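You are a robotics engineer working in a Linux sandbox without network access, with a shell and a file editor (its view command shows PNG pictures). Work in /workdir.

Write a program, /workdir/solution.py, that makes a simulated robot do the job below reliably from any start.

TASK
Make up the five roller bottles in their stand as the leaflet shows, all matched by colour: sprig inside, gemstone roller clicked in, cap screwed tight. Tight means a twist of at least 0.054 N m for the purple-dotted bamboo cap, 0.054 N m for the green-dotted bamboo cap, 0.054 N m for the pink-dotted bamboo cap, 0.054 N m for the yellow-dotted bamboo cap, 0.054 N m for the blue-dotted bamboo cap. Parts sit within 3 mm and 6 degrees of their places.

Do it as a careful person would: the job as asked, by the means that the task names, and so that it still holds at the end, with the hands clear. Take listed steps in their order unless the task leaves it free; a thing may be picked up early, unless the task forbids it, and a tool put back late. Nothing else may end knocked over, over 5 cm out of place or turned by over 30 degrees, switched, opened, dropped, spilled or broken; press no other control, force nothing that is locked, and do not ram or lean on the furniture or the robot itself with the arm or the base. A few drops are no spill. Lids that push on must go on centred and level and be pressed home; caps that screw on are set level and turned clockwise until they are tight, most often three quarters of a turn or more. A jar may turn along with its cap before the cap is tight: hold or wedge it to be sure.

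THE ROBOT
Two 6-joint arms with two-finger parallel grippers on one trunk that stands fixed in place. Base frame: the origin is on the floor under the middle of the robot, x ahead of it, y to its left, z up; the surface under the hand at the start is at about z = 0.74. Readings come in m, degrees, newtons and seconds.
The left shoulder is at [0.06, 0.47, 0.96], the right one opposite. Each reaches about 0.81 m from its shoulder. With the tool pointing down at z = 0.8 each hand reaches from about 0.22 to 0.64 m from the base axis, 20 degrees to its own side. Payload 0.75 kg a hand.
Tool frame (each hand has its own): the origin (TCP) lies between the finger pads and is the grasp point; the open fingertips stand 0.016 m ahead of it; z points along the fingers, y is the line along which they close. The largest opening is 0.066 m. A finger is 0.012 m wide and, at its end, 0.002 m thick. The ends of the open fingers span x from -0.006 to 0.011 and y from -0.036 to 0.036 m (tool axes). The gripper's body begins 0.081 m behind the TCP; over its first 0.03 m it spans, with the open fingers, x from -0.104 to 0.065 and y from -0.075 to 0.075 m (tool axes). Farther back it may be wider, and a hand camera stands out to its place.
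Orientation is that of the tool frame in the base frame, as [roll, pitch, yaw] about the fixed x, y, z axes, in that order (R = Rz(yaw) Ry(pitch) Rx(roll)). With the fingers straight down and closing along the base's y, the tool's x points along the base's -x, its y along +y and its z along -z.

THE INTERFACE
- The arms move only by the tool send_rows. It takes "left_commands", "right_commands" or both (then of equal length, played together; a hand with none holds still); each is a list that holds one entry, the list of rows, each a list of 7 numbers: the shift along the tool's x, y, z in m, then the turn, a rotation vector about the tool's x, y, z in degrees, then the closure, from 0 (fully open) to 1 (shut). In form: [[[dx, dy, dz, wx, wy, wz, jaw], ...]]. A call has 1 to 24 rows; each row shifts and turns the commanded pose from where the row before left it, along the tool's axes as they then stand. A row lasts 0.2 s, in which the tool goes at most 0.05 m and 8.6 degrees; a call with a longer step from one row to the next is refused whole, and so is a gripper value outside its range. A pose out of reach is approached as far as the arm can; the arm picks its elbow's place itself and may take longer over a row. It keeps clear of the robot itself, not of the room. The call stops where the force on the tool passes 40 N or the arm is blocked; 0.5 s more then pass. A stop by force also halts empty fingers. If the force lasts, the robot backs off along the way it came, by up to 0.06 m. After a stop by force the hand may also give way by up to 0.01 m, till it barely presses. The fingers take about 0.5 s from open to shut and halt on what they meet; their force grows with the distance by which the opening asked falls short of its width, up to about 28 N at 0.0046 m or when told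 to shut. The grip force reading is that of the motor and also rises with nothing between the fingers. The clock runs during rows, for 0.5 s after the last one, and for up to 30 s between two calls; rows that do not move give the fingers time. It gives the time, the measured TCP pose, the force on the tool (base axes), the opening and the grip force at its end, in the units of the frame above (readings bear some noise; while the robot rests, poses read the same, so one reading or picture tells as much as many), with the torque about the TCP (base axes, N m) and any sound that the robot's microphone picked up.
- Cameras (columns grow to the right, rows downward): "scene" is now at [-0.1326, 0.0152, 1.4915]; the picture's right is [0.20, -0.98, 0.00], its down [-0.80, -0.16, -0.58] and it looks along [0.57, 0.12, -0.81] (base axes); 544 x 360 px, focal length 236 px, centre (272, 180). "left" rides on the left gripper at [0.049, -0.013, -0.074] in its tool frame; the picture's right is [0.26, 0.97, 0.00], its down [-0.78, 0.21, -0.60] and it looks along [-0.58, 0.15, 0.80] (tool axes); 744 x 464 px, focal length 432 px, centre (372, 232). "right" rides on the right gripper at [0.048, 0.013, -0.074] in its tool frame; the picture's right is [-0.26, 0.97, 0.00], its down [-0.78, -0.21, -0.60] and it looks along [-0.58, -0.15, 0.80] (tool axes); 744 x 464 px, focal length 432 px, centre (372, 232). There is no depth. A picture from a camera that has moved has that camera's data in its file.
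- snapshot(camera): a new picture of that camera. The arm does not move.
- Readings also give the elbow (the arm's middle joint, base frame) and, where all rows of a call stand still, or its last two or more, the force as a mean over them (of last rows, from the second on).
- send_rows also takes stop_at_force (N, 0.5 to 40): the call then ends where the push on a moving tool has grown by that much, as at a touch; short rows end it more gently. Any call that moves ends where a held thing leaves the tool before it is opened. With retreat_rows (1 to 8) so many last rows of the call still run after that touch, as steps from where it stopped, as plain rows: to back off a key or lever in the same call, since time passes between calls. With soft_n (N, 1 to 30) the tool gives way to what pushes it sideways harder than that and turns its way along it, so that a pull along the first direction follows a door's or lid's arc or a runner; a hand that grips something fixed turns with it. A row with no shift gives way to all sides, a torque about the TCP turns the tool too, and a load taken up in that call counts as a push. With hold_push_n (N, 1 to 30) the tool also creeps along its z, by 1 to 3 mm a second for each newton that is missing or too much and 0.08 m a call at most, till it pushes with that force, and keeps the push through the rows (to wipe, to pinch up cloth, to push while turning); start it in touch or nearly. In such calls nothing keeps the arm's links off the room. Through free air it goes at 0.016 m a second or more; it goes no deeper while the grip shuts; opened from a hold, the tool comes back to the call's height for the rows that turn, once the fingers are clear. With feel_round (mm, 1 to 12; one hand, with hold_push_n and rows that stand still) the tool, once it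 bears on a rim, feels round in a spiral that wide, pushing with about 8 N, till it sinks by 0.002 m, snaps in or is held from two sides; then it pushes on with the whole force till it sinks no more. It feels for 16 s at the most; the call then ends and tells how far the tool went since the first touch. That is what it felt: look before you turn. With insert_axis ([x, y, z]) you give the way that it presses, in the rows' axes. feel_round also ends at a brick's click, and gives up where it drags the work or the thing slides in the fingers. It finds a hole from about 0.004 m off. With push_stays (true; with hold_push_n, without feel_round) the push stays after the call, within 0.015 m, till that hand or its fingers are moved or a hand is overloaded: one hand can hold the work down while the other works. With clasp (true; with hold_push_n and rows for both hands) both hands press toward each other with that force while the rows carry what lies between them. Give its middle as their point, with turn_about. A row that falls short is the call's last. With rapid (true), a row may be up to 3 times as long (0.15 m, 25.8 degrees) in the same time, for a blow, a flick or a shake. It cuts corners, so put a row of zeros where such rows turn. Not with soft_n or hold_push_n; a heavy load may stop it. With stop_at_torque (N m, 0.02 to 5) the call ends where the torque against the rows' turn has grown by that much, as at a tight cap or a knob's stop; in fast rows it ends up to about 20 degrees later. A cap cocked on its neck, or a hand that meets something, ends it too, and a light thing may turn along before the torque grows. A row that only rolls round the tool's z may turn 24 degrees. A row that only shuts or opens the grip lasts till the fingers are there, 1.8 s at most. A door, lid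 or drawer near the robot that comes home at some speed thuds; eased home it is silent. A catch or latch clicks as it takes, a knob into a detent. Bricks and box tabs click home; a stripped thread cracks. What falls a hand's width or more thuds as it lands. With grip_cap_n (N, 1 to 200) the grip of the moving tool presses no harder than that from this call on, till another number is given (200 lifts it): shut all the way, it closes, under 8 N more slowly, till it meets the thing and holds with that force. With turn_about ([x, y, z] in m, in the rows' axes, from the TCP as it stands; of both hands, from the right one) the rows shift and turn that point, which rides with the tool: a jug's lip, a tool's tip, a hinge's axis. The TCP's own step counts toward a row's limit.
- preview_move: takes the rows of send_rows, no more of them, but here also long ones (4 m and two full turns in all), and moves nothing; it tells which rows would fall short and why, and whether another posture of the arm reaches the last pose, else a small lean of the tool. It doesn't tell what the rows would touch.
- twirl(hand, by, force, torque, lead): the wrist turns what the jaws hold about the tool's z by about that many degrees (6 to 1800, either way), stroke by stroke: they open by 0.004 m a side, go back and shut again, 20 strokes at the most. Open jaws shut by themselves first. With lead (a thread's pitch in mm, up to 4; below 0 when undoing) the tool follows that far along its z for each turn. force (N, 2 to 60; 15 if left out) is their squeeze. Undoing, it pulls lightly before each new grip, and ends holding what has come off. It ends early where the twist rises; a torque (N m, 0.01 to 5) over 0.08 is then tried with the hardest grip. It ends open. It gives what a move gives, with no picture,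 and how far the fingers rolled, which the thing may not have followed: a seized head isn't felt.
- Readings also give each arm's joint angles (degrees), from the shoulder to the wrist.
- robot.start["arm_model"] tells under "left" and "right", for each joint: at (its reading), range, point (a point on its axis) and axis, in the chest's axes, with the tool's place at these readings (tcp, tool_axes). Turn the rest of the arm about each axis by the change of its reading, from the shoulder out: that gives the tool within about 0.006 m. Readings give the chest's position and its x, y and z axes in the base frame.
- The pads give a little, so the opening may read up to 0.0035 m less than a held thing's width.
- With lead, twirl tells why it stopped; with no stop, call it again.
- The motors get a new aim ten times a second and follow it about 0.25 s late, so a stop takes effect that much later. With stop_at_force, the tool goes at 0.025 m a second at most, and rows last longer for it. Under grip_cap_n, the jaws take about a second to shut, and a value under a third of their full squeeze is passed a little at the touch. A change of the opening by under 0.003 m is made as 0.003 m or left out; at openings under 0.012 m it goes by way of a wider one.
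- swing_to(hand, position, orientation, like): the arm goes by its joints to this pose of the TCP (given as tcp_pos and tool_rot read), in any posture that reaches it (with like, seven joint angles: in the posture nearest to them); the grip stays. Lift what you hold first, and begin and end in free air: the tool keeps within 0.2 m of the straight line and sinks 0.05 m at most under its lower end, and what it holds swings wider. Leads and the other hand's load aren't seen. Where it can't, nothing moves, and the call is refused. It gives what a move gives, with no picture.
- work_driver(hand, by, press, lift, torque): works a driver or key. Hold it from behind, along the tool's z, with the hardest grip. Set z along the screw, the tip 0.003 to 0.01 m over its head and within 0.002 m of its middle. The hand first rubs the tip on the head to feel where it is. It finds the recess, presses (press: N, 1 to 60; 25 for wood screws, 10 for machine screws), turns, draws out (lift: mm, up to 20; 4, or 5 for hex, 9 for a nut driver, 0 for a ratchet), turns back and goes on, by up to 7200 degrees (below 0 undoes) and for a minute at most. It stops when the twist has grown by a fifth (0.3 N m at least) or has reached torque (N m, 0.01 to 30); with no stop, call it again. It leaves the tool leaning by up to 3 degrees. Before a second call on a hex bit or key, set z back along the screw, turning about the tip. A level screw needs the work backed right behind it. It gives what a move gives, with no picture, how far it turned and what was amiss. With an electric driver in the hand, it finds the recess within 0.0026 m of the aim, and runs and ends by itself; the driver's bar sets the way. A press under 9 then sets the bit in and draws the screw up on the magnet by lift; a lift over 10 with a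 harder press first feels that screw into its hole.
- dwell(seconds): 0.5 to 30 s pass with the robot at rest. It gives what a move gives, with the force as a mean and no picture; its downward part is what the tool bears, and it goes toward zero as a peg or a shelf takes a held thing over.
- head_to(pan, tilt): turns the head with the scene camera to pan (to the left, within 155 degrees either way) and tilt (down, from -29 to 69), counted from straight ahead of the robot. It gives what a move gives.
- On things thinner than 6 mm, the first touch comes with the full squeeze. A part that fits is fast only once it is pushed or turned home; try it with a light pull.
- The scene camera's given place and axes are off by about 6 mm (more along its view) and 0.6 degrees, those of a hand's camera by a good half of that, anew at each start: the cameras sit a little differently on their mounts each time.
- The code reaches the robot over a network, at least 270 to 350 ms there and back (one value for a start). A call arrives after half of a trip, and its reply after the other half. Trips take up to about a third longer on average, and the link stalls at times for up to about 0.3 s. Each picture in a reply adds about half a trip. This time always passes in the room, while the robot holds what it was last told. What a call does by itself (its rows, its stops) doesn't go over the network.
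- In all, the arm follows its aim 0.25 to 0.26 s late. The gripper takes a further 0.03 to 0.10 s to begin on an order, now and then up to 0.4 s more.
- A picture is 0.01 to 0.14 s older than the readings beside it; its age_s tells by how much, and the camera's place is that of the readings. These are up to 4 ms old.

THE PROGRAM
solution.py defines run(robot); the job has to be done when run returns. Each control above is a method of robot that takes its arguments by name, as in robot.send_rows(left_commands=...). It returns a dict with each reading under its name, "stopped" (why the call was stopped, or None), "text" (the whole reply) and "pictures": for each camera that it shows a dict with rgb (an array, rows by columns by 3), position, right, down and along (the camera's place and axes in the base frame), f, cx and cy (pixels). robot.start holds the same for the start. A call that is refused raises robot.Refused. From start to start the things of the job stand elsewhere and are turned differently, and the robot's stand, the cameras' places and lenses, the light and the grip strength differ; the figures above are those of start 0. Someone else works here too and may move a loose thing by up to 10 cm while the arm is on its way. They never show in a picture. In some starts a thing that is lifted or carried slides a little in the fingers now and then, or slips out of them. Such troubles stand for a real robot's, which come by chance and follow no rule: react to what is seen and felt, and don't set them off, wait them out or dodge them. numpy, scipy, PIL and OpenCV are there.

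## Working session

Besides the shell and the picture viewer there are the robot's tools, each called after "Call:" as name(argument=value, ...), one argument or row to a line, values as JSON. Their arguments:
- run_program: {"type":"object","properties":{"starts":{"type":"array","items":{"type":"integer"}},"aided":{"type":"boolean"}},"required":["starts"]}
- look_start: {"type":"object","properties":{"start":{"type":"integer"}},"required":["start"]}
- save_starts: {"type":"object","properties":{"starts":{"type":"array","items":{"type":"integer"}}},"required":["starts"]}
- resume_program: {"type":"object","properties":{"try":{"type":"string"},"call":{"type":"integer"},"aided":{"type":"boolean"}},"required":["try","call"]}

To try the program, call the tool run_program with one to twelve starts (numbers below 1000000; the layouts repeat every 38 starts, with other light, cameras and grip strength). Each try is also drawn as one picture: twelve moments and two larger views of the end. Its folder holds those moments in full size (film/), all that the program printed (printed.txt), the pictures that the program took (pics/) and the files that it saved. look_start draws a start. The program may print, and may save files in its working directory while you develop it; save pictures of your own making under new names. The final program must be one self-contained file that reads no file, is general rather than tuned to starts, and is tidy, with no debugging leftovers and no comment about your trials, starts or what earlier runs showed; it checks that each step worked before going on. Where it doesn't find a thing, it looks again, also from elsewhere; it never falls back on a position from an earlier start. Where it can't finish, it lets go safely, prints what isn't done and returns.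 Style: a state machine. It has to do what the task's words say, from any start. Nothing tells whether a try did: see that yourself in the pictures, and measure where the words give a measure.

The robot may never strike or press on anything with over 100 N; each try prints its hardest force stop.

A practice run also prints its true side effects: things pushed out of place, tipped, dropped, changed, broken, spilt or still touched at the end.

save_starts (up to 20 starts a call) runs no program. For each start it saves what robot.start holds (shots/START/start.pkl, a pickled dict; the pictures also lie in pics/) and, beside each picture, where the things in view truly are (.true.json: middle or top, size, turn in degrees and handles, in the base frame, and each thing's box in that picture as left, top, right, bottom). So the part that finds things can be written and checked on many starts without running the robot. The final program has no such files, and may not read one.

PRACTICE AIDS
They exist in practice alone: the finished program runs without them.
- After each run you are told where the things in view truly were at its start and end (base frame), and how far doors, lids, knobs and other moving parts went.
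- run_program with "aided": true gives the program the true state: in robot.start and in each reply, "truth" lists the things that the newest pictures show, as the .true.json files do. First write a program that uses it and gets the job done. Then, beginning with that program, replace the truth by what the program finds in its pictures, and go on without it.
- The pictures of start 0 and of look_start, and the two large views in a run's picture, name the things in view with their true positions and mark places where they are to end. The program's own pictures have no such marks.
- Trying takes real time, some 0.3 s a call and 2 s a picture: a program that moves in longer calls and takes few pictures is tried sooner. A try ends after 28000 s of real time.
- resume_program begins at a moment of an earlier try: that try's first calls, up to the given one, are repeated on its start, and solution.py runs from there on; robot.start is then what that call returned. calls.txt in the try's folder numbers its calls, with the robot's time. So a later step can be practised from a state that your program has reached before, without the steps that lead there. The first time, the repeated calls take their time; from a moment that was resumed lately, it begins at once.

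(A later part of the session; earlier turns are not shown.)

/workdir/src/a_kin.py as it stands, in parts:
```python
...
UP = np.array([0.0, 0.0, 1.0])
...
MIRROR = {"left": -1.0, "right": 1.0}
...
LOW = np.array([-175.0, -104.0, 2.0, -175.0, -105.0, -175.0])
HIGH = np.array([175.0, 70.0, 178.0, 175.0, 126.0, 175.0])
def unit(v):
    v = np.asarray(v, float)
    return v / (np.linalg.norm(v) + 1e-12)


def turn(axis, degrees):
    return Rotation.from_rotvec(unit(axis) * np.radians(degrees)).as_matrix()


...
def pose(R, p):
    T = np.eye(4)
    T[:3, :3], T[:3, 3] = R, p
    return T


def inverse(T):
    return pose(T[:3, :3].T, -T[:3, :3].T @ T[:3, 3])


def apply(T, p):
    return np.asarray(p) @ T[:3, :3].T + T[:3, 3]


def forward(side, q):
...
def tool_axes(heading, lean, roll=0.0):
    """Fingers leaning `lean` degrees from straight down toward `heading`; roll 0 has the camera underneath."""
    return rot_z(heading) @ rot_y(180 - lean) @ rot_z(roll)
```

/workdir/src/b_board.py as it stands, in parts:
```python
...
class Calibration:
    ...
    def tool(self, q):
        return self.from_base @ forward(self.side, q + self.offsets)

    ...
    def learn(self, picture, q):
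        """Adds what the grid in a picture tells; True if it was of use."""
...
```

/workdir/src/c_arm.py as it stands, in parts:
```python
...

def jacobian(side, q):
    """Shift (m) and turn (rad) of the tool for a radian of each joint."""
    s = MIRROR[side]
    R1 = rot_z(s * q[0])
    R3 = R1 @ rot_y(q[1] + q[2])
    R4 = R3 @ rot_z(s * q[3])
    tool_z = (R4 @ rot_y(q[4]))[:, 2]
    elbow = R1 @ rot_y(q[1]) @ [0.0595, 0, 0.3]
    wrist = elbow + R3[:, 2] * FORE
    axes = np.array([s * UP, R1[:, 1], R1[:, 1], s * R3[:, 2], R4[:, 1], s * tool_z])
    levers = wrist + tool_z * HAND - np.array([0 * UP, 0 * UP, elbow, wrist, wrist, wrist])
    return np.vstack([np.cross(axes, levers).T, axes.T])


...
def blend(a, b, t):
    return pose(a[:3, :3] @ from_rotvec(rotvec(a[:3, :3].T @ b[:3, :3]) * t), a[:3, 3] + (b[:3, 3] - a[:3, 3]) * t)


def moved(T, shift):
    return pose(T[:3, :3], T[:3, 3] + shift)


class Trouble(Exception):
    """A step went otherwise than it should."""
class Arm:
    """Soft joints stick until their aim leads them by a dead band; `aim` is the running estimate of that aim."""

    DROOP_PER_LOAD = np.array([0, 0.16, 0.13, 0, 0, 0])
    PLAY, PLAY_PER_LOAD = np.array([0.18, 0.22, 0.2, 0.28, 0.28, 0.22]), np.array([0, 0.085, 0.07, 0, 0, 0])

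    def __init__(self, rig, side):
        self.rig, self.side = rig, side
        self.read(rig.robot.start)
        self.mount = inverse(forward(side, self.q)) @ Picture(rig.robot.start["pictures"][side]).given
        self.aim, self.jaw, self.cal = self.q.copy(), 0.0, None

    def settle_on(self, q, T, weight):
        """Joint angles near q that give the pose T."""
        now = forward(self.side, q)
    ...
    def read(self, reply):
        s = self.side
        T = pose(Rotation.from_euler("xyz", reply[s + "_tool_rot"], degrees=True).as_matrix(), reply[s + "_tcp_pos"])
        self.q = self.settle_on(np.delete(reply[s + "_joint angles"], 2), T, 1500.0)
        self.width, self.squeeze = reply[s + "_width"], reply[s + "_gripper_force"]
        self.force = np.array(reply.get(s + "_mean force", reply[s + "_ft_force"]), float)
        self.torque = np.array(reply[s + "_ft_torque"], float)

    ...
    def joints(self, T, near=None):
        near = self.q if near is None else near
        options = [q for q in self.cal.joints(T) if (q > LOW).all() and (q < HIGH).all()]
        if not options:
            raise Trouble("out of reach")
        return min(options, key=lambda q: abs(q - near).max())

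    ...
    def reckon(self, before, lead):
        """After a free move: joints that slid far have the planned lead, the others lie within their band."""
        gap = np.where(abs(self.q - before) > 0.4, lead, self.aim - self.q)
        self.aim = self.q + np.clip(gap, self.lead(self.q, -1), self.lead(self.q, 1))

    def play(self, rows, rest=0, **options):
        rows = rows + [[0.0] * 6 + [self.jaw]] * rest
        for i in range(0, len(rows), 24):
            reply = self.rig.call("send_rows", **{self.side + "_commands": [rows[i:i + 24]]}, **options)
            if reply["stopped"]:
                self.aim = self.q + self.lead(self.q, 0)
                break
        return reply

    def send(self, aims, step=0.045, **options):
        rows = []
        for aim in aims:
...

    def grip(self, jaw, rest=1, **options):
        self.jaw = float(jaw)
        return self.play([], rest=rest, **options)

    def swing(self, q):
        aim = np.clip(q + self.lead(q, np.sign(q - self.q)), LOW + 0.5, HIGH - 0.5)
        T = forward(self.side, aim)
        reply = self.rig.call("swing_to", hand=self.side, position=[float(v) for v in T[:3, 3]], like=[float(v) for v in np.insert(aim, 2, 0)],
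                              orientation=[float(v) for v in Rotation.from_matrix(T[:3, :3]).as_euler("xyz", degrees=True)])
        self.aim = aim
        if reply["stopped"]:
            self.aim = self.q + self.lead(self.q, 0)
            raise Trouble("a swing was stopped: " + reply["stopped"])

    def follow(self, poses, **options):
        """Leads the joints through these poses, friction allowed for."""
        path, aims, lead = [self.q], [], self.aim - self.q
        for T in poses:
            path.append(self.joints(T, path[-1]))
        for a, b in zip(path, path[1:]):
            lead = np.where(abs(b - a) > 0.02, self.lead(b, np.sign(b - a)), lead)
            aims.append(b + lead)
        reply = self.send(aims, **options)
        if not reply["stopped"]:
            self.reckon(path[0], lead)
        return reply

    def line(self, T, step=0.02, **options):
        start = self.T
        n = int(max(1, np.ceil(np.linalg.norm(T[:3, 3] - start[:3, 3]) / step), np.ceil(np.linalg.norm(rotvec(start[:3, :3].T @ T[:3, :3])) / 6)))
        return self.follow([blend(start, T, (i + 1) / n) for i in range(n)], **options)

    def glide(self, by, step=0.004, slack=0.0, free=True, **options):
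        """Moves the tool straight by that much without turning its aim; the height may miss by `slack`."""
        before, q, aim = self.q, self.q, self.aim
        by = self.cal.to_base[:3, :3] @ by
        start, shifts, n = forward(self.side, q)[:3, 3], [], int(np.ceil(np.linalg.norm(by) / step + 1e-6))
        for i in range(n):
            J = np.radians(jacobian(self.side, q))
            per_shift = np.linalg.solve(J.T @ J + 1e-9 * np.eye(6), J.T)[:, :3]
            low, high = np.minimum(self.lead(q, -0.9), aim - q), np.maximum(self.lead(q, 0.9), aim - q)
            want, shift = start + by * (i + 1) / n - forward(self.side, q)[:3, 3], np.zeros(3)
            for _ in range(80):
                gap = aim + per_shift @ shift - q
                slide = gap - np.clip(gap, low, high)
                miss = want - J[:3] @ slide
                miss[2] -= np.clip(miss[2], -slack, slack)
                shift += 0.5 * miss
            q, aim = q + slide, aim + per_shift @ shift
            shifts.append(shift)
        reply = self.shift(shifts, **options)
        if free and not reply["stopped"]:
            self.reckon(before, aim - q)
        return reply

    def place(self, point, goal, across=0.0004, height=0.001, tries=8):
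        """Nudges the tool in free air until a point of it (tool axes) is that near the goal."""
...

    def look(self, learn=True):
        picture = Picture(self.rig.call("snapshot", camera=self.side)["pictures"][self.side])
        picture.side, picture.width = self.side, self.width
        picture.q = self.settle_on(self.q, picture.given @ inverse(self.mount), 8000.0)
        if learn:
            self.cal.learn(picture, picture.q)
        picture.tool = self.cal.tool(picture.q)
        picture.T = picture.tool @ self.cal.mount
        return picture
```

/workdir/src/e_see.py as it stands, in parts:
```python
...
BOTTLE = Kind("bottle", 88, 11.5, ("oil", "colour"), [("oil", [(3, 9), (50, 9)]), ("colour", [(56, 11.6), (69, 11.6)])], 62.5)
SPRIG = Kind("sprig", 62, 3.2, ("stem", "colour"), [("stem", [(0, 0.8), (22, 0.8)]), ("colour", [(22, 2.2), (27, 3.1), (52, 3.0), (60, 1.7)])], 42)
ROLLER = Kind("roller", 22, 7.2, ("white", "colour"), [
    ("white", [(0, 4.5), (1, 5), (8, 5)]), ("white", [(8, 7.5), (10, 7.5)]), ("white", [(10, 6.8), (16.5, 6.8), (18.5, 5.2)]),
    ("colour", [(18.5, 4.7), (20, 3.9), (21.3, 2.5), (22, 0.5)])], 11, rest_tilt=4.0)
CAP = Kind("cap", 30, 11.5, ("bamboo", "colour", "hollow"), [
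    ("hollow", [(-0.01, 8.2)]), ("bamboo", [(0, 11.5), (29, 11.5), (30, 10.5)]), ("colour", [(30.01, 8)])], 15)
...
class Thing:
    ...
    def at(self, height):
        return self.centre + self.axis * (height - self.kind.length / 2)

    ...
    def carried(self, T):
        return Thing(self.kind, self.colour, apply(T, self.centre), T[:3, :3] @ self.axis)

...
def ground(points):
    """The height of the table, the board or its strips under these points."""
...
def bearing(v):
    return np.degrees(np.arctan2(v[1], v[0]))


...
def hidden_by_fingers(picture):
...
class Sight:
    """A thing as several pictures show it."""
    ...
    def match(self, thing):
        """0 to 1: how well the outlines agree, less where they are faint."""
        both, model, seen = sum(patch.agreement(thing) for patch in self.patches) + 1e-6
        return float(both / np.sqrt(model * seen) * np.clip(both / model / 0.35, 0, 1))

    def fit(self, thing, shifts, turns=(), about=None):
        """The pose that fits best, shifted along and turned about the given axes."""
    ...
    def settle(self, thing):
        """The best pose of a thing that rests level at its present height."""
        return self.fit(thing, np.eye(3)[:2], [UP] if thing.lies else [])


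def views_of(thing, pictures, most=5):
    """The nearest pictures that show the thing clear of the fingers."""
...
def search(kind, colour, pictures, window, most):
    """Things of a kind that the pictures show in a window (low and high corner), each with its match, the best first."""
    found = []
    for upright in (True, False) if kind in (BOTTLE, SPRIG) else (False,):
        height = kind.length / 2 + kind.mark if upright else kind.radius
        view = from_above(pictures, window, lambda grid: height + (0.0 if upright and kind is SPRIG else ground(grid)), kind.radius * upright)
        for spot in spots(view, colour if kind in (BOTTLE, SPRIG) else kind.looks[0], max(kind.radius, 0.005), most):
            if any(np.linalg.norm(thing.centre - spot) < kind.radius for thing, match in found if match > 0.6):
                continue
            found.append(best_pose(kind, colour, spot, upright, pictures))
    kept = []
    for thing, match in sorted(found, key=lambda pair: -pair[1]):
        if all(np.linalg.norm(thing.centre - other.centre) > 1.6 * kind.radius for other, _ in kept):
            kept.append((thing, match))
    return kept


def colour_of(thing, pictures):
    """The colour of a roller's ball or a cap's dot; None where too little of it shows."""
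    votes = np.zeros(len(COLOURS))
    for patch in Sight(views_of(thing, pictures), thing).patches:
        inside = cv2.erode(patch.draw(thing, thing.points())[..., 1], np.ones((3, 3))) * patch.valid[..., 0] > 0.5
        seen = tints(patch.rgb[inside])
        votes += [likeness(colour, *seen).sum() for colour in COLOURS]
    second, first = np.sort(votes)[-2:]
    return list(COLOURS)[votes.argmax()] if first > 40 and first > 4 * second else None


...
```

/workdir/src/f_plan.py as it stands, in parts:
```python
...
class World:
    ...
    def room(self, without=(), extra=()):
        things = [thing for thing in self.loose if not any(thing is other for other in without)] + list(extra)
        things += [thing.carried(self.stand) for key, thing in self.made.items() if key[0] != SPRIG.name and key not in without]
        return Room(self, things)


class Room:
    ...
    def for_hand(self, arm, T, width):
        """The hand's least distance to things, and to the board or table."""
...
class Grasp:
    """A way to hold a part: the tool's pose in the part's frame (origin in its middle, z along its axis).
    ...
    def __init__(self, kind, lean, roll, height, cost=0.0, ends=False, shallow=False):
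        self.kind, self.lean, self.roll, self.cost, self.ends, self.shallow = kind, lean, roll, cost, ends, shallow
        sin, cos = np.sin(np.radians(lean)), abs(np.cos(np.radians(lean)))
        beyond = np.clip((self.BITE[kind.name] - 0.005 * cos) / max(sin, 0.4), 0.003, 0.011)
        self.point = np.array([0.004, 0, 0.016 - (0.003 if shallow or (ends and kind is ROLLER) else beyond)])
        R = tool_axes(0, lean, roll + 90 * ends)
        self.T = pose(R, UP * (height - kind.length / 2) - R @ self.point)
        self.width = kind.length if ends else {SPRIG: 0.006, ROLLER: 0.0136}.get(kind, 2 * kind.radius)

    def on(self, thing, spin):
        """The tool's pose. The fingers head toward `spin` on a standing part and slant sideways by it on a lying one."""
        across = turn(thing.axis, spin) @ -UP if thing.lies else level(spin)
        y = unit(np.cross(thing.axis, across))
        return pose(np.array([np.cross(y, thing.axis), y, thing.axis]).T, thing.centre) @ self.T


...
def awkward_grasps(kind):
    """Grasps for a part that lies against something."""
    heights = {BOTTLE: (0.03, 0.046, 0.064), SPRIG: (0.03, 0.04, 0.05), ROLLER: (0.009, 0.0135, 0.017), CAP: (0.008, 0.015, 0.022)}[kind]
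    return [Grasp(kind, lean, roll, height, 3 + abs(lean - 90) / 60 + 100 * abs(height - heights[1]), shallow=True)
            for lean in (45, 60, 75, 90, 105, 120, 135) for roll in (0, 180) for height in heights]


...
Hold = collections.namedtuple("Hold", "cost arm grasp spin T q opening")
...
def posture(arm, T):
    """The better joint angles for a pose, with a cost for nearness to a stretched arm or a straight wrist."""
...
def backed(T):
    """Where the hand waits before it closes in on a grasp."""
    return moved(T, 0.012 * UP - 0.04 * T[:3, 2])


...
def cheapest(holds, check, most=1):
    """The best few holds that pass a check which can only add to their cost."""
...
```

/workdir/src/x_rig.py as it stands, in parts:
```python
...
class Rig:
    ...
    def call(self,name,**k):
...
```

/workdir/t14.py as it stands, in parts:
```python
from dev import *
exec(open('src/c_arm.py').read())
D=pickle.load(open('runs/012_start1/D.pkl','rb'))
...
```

View /workdir/v/a.png

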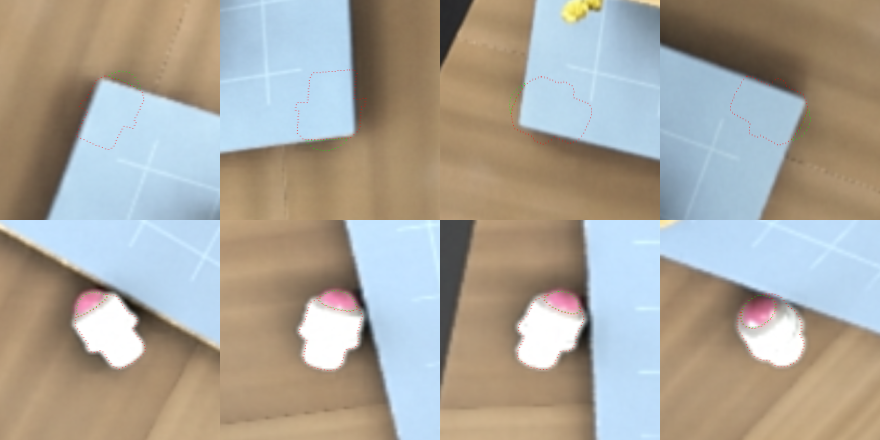

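```bash
cd /workdir && python - <<'E'
s=open('src/f_plan.py').read()
s=s.replace("self.width = kind.length if ends else {SPRIG: 0.006, ROLLER: 0.0136}.get(kind, 2 * kind.radius)",
"self.width = kind.length if ends else {SPRIG: 0.006, ROLLER: 0.0136 if height > 0.005 else 0.0105}.get(kind, 2 * kind.radius)")
s=s.replace("ROLLER: (0.009, 0.0135, 0.017)","ROLLER: (0.002, 0.0135, 0.009, 0.017)")
open('src/f_plan.py','w').write(s)

s=open('src/e_see.py').read()
s=s.replace('''        if all(np.linalg.norm(thing.centre - other.centre) > 1.6 * kind.radius for other, _ in kept):
''','''        sunk = kind is not SPRIG and thing.centre[2] < ground(thing.centre) + 0.3 * kind.radius
        if not sunk and all(np.linalg.norm(thing.centre - other.centre) > 1.6 * kind.radius for other, _ in kept):
''')
s=s.replace('''def colour_of(thing, pictures):''','''def still_there(thing, pictures):
    """A resting thing's pose, looked for right where it is expected, and how well it matches."""
    pictures = views_of(thing, pictures)
    if not pictures:
        return thing, 0.0
    thing = Sight(pictures, thing, fine=False).settle(thing)
    thing = Sight(pictures, thing).settle(thing)
    return thing, Sight(pictures, thing, fine=False).match(thing)


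def in_hand(held, picture):
    """The pose (tool axes) in which the picture shows a held part, and how well it matches."""
    thing, y = held.carried(picture.tool), picture.tool[:3, 1]
    across = unit(np.cross(y, thing.at(thing.kind.length / 2 + thing.kind.mark) - picture.T[:3, 3]))
    shifts = [y, across] + [np.cross(across, y)] * (thing.kind is BOTTLE)
    for fine in (False, True):
        thing = Sight([picture], thing, fine).fit(thing, shifts, [y], thing.at(thing.kind.length * 0.7))
    return thing.carried(inverse(picture.tool)), Sight([picture], thing, fine=False).match(thing)


def colour_of(thing, pictures):''')
open('src/e_see.py','w').write(s)

s=open('src/c_arm.py').read()
a=s.index("    def follow(self, poses, **options):");b=s.index("    def line(self")
s=s[:a]+'''    def bearing_down(self, q, point, force):
        """How far the aim has to lead the joints for a point of the tool to press straight down with that force."""
        lever = forward(self.side, q)[:3, :3] @ point
        return jacobian(self.side, q).T @ np.r_[-force * UP, np.cross(lever, -force * UP)] / self.STIFFNESS

    def press(self, q, point, force):
        return self.send([q + self.lead(q, 0) + self.bearing_down(q, point, force)], rest=2)

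    def trace(self, path, point=np.zeros(3), force=0.0, **options):
        """Leads the joints through these angles, friction allowed for, pressing down all along if a force is given."""
        before, aims = self.q, []
        lead = self.lead(self.q, 0) if force else self.aim - self.q
        for a, b in zip(path, path[1:]):
            lead = np.where(abs(b - a) > 0.02, self.lead(b, np.sign(b - a)), lead)
            aims.append(b + lead + self.bearing_down(b, point, force))
        reply = self.send(aims, **options)
        if not reply["stopped"] and not force:
            self.reckon(before, lead)
        return reply

    def follow(self, poses, **options):
        path = [self.q]
        for T in poses:
            path.append(self.joints(T, path[-1]))
        return self.trace(path, **options)

'''+s[b:]
s=s.replace('''    def __init__(self, rig, side):
        self.rig, self.side = rig, side''','''    STIFFNESS = np.array([1.35, 4.6, 4.0, 0.55, 1.45, 0.17])  # N m a degree

    def __init__(self, rig, side):
        self.rig, self.side = rig, side''').replace("0.07, 0, 0, 0])\n\n    STIFF","0.07, 0, 0, 0])\n    STIFF")
s=s.replace('''            if reply["stopped"]:
                self.aim = self.q + self.lead(self.q, 0)
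                break
        return reply
''','''            if reply["stopped"]:
                self.aim = self.q + self.lead(self.q, 0)
                if "torque" not in reply["stopped"]:
                    raise Trouble(reply["stopped"])
                break
        return reply
''')
s=s.replace('''    def grip(self, jaw, rest=1, **options):
        self.jaw = float(jaw)
        return self.play([], rest=rest, **options)
''','''    def open(self, width=OPENING):
        self.jaw = float(np.clip(1 - width / OPENING, 0, 1))
        self.play([], rest=2)

    def shut(self, force):
        self.jaw = 1.0
        self.play([], rest=3, grip_cap_n=force)
''')
s=s.replace('''def jacobian(side, q):''','''OPENING = 0.066


def jacobian(side, q):''',1).replace("moves\n\nOPENING","moves\n\nOPENING")
s=s.replace('''        picture.T = picture.tool @ self.cal.mount
        return picture''','''        picture.T = picture.tool @ self.cal.mount
        picture.hidden = hidden_by_fingers(picture)
        return picture''')
s=s.replace('''        picture.tool = self.cal.tool(picture.q)
        picture.T = picture.tool @ self.cal.mount
        picture.hidden = hidden_by_fingers(picture)
        return picture''','''        return self.placed(picture)

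    def placed(self, picture):
        """The picture with its camera where the calibration now has it."""
        picture.tool = self.cal.tool(picture.q)
        picture.T = picture.tool @ self.cal.mount
        picture.hidden = hidden_by_fingers(picture)
        return picture''')
s=s.replace('''    def look(self, learn=True):''','''    def look(self):''').replace('''        if learn:
            self.cal.learn(picture, picture.q)
''','''        self.cal.learn(picture, picture.q)
''')
s=s.replace('''        reply = self.send(aims, **options)
        if not reply["stopped"] and not force:''','''        reply = self.send(aims, **options)
        if not force:''').replace('''        if free and not reply["stopped"]:''','''        if free:''')
open('src/c_arm.py','w').write(s)
E
cat > src/g_move.py <<'E'


# ---------------------------------------------------------------- getting about and looking

PARKED = np.array([8.0, -25.0, 110.0, 0.0, 75.0, 0.0])
# Views of the left half of the work area: the spot (x, y), heading off the arm's own, tilt, distance and roll.
SURVEY = [(0.0, 0.1, 0, 25, 0.33, 0), (0.0, 0.25, 10, 20, 0.33, -20), (0.1, 0.3, 30, 30, 0.33, 0), (0.1, 0.12, -20, 30, 0.31, 30),
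          (-0.08, 0.0, 0, 15, 0.3, 60), (-0.1, 0.15, 0, 10, 0.28, -90), (-0.08, 0.33, 20, 10, 0.3, 90), (0.0, 0.2, 0, -5, 0.24, 150),
          (0.05, 0.36, 20, 20, 0.3, -60), (0.15, 0.2, 0, 25, 0.3, -10), (-0.03, 0.1, -50, 40, 0.26, 0), (-0.03, 0.2, 50, 35, 0.26, -40)]


def facing(arm, target, heading, tilt, distance, roll):
    """The tool pose whose camera looks at the target from that far, `tilt` degrees off straight down."""
    R = tool_axes(heading, tilt, roll + 90)
    return pose(R, target - R[:, 2] * distance) @ inverse(arm.cal.mount)


def survey_postures(arm, shift):
    sign = -MIRROR[arm.side]
    for x, y, heading, tilt, distance, roll in SURVEY:
        target = np.array([x, y * sign, 0.0]) + shift
        for ease in range(8):
            T = facing(arm, target, bearing(target - arm.cal.shoulder) + sign * heading * (1 - ease / 8), tilt + 4 * ease, distance, sign * roll)
            T[2, 3] = max(T[2, 3], 0.15)
            options = [q for q in arm.cal.joints(T) if (q > LOW + 8).all() and (q < HIGH - 8).all() and q[2] > 30 and q[4] > 10]
            if options:
                yield options[0]
                break


def viewpoint(arm, room, target, wish):
    """Joint angles for a close look at a target; wish(direction to the camera) gives a cost. None if there are none."""
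    options = []
    for heading, tilt, distance, roll in itertools.product(range(0, 360, 24), (8, 22, 36, 50, 62), (0.19, 0.24, 0.3), (0, 90, 180, -90)):
        T = facing(arm, target, heading, tilt, distance, roll)
        cost, q = posture(arm, T)
        if q is not None:
            back = -(T @ arm.cal.mount)[:3, 2]
            options.append(Hold(0.3 * cost + 15 * distance + wish(back) + abs(q - arm.q).max() / 120, arm, None, back, T, q, distance))

    def check(hold):
        if min(room.for_hand(arm, hold.T, OPENING)) > 0.02:
            blocked = room.gaps(target + hold.spin * np.linspace(0.025, hold.opening, 24)[:, None]).min() < 0.008
            return hold._replace(cost=hold.cost + 4 * blocked)

    return next((hold.q for hold in cheapest(options, check)), None)


def column(arm, q, height):
    """Joint angles that lift the tool to a height, drawn toward the shoulder as far as the reach demands."""
    T, path, drawn = arm.cal.tool(q), [q], 0.0
    inward, rise = unit((arm.cal.shoulder - T[:3, 3]) * [1, 1, 0]), height - T[2, 3]
    for lift in np.linspace(0, rise, int(np.ceil(max(rise, 0) / 0.025)) + 1)[1:]:
        while not (options := [p for p in arm.cal.joints(moved(T, lift * UP + drawn * inward)) if p[2] > min(q[2] - 3, 36)]):
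            drawn += 0.004
        path.append(min(options, key=lambda p: abs(p - path[-1]).max()))
    return path


def joint_line(arm, a, b):
    n = int(np.ceil(max(abs(b - a).max() / 6, np.linalg.norm(arm.cal.tool(a)[:3, 3] - arm.cal.tool(b)[:3, 3]) / 0.03, 1)))
    return list(np.linspace(a, b, n + 1))


def free_way(arm, room, goal, held):
    """A way up, across and down to the goal's joint angles that keeps the hand and its load clear."""
    def space(q):
        if (q < LOW + 1).any() or (q > HIGH - 1).any():
            return -1.0
        T = arm.cal.tool(q)
        gaps = list(room.for_hand(arm, T, arm.width))
        if held is not None:
            points = held.carried(T).points()[::3]
            gaps += [room.gaps(points).min(), (points[:, 2] - ground(points)).min()]
        return min(gaps)

    best = (-np.inf, None)
    for height in (-1.0, 0.05, 0.08, 0.11, 0.14, 0.17, 0.2, 0.24, 0.28, 0.33):
        up, down = column(arm, arm.q, height), column(arm, goal, height)
        across = joint_line(arm, up[-1], down[-1])
        spare = [space(q) - (0.03 if across[0][4] * across[-1][4] < 0 else 0.016) for q in across]
        for leg in up, down:
            spare += [space(q) - min(0.003, space(leg[0]) - 0.001) for q in leg[1:]]
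        best = max(best, (min(spare), (up, across, down[::-1])), key=lambda option: option[0])
        if best[0] > 0:
            break
    if best[0] < -0.006:
        raise Trouble("there is no free way")
    return best[1]


def travel(arm, room, goal, held=None):
    up, across, down = free_way(arm, room, goal, held)
    if len(up) > 1:
        arm.trace(up)
    if across[0][4] * across[-1][4] > 0 or not arm.swing(across[-1]):
        arm.trace(joint_line(arm, arm.q, across[-1]))
    if abs(arm.q - across[-1]).max() > 5 and not arm.swing(across[-1]):
        raise Trouble("the arm didn't get where it was sent")
    if len(down) > 1:
        arm.trace([arm.q] + down[1:])


def carrying(held, goal, like):
    """The tool pose, as near as may be to the given one, that puts a held part in the goal pose."""
    now = like[:3, :3] @ held.axis
    R = turn(np.cross(now, goal.axis), np.degrees(np.arccos(np.clip(now @ goal.axis, -1, 1)))) @ like[:3, :3]
    return pose(R, goal.centre - R @ held.centre)


def close_in(arm, T, point):
    """Brings the open fingers from the waiting pose round a part."""
    near = blend(T, backed(T), 0.4)
    arm.line(near, 0.012)
    arm.place(point, apply(near, point), 0.001, 0.002, 4)
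    arm.glide(apply(T, point) + 0.002 * UP - apply(arm.T, point))
    arm.place(point, apply(T, point), 0.0007, 0.0006)
    if np.linalg.norm(apply(arm.T, point) - apply(T, point)) > 0.003:
        raise Trouble("the fingers didn't get round the part")


def lower(arm, point, height):
    """Lowers a point of the tool toward a height until something stops it; gives the height reached."""
    over = apply(arm.T, point)
    for _ in range(20):
        now = apply(arm.T, point)
        step = min(0.004, now[2] - height + 0.001)
        if step < 0.002:
            break
        arm.glide(np.r_[0.4 * (over - now)[:2], -step], step=0.002, free=False)
        if now[2] - apply(arm.T, point)[2] < 0.3 * step:
            break
    return apply(arm.T, point)[2]


def stroke_for(arm, room, cap):
    """The grasp and the joint angles, from first to last, of the longest clockwise stroke that the arm can give a cap."""
    best = (0.0, None, [])
    for lean, roll in (0, 0), (14, 180), (14, 0), (26, 180), (26, 0), (38, 180), (38, 0), (48, 180):
        grasp, run = Grasp(CAP, lean, roll, 0.019), []
        for spin in bearing(cap.centre - arm.cal.shoulder) + np.arange(360 if lean == 0 else 144, -361 if lean == 0 else -145, -8):
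            T = grasp.on(cap, spin)
            q = posture(arm, T)[1]
            fits = q is not None and q[2] > 48 and q[4] > 20 and abs(q[5]) < 160 and room.for_hand(arm, T, grasp.width + 0.008)[0] > 0.003
            run = (run if run and abs(q - run[-1]).max() < 25 else []) + [q] if fits else []
            worth = min(len(run), 24) * (1 - lean / 150)
            if worth > best[0]:
                best = (worth, grasp, run[-24:])
    return best
E
python - <<'E'
s=open('/workdir/src/c_arm.py').read()
a=s.index("    def swing(self, q):");b=s.index("    def bearing_down")
s=s[:a]+'''    def swing(self, q):
        """Goes by the joints to these angles; False if the robot finds no way there."""
        aim = np.clip(q + self.lead(q, np.sign(q - self.q)), LOW + 0.5, HIGH - 0.5)
        T = forward(self.side, aim)
        angles = Rotation.from_matrix(T[:3, :3]).as_euler("xyz", degrees=True)
        try:
            reply = self.rig.call("swing_to", hand=self.side, position=T[:3, 3].tolist(), orientation=angles.tolist(), like=np.insert(aim, 2, 0).tolist())
        except self.rig.robot.Refused:
            return False
        self.aim = aim
        if reply["stopped"]:
            self.aim = self.q + self.lead(self.q, 0)
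            raise Trouble(reply["stopped"])
        return True

'''+s[b:]
open('/workdir/src/c_arm.py','w').write(s)
E
```

```text
(no output)
```

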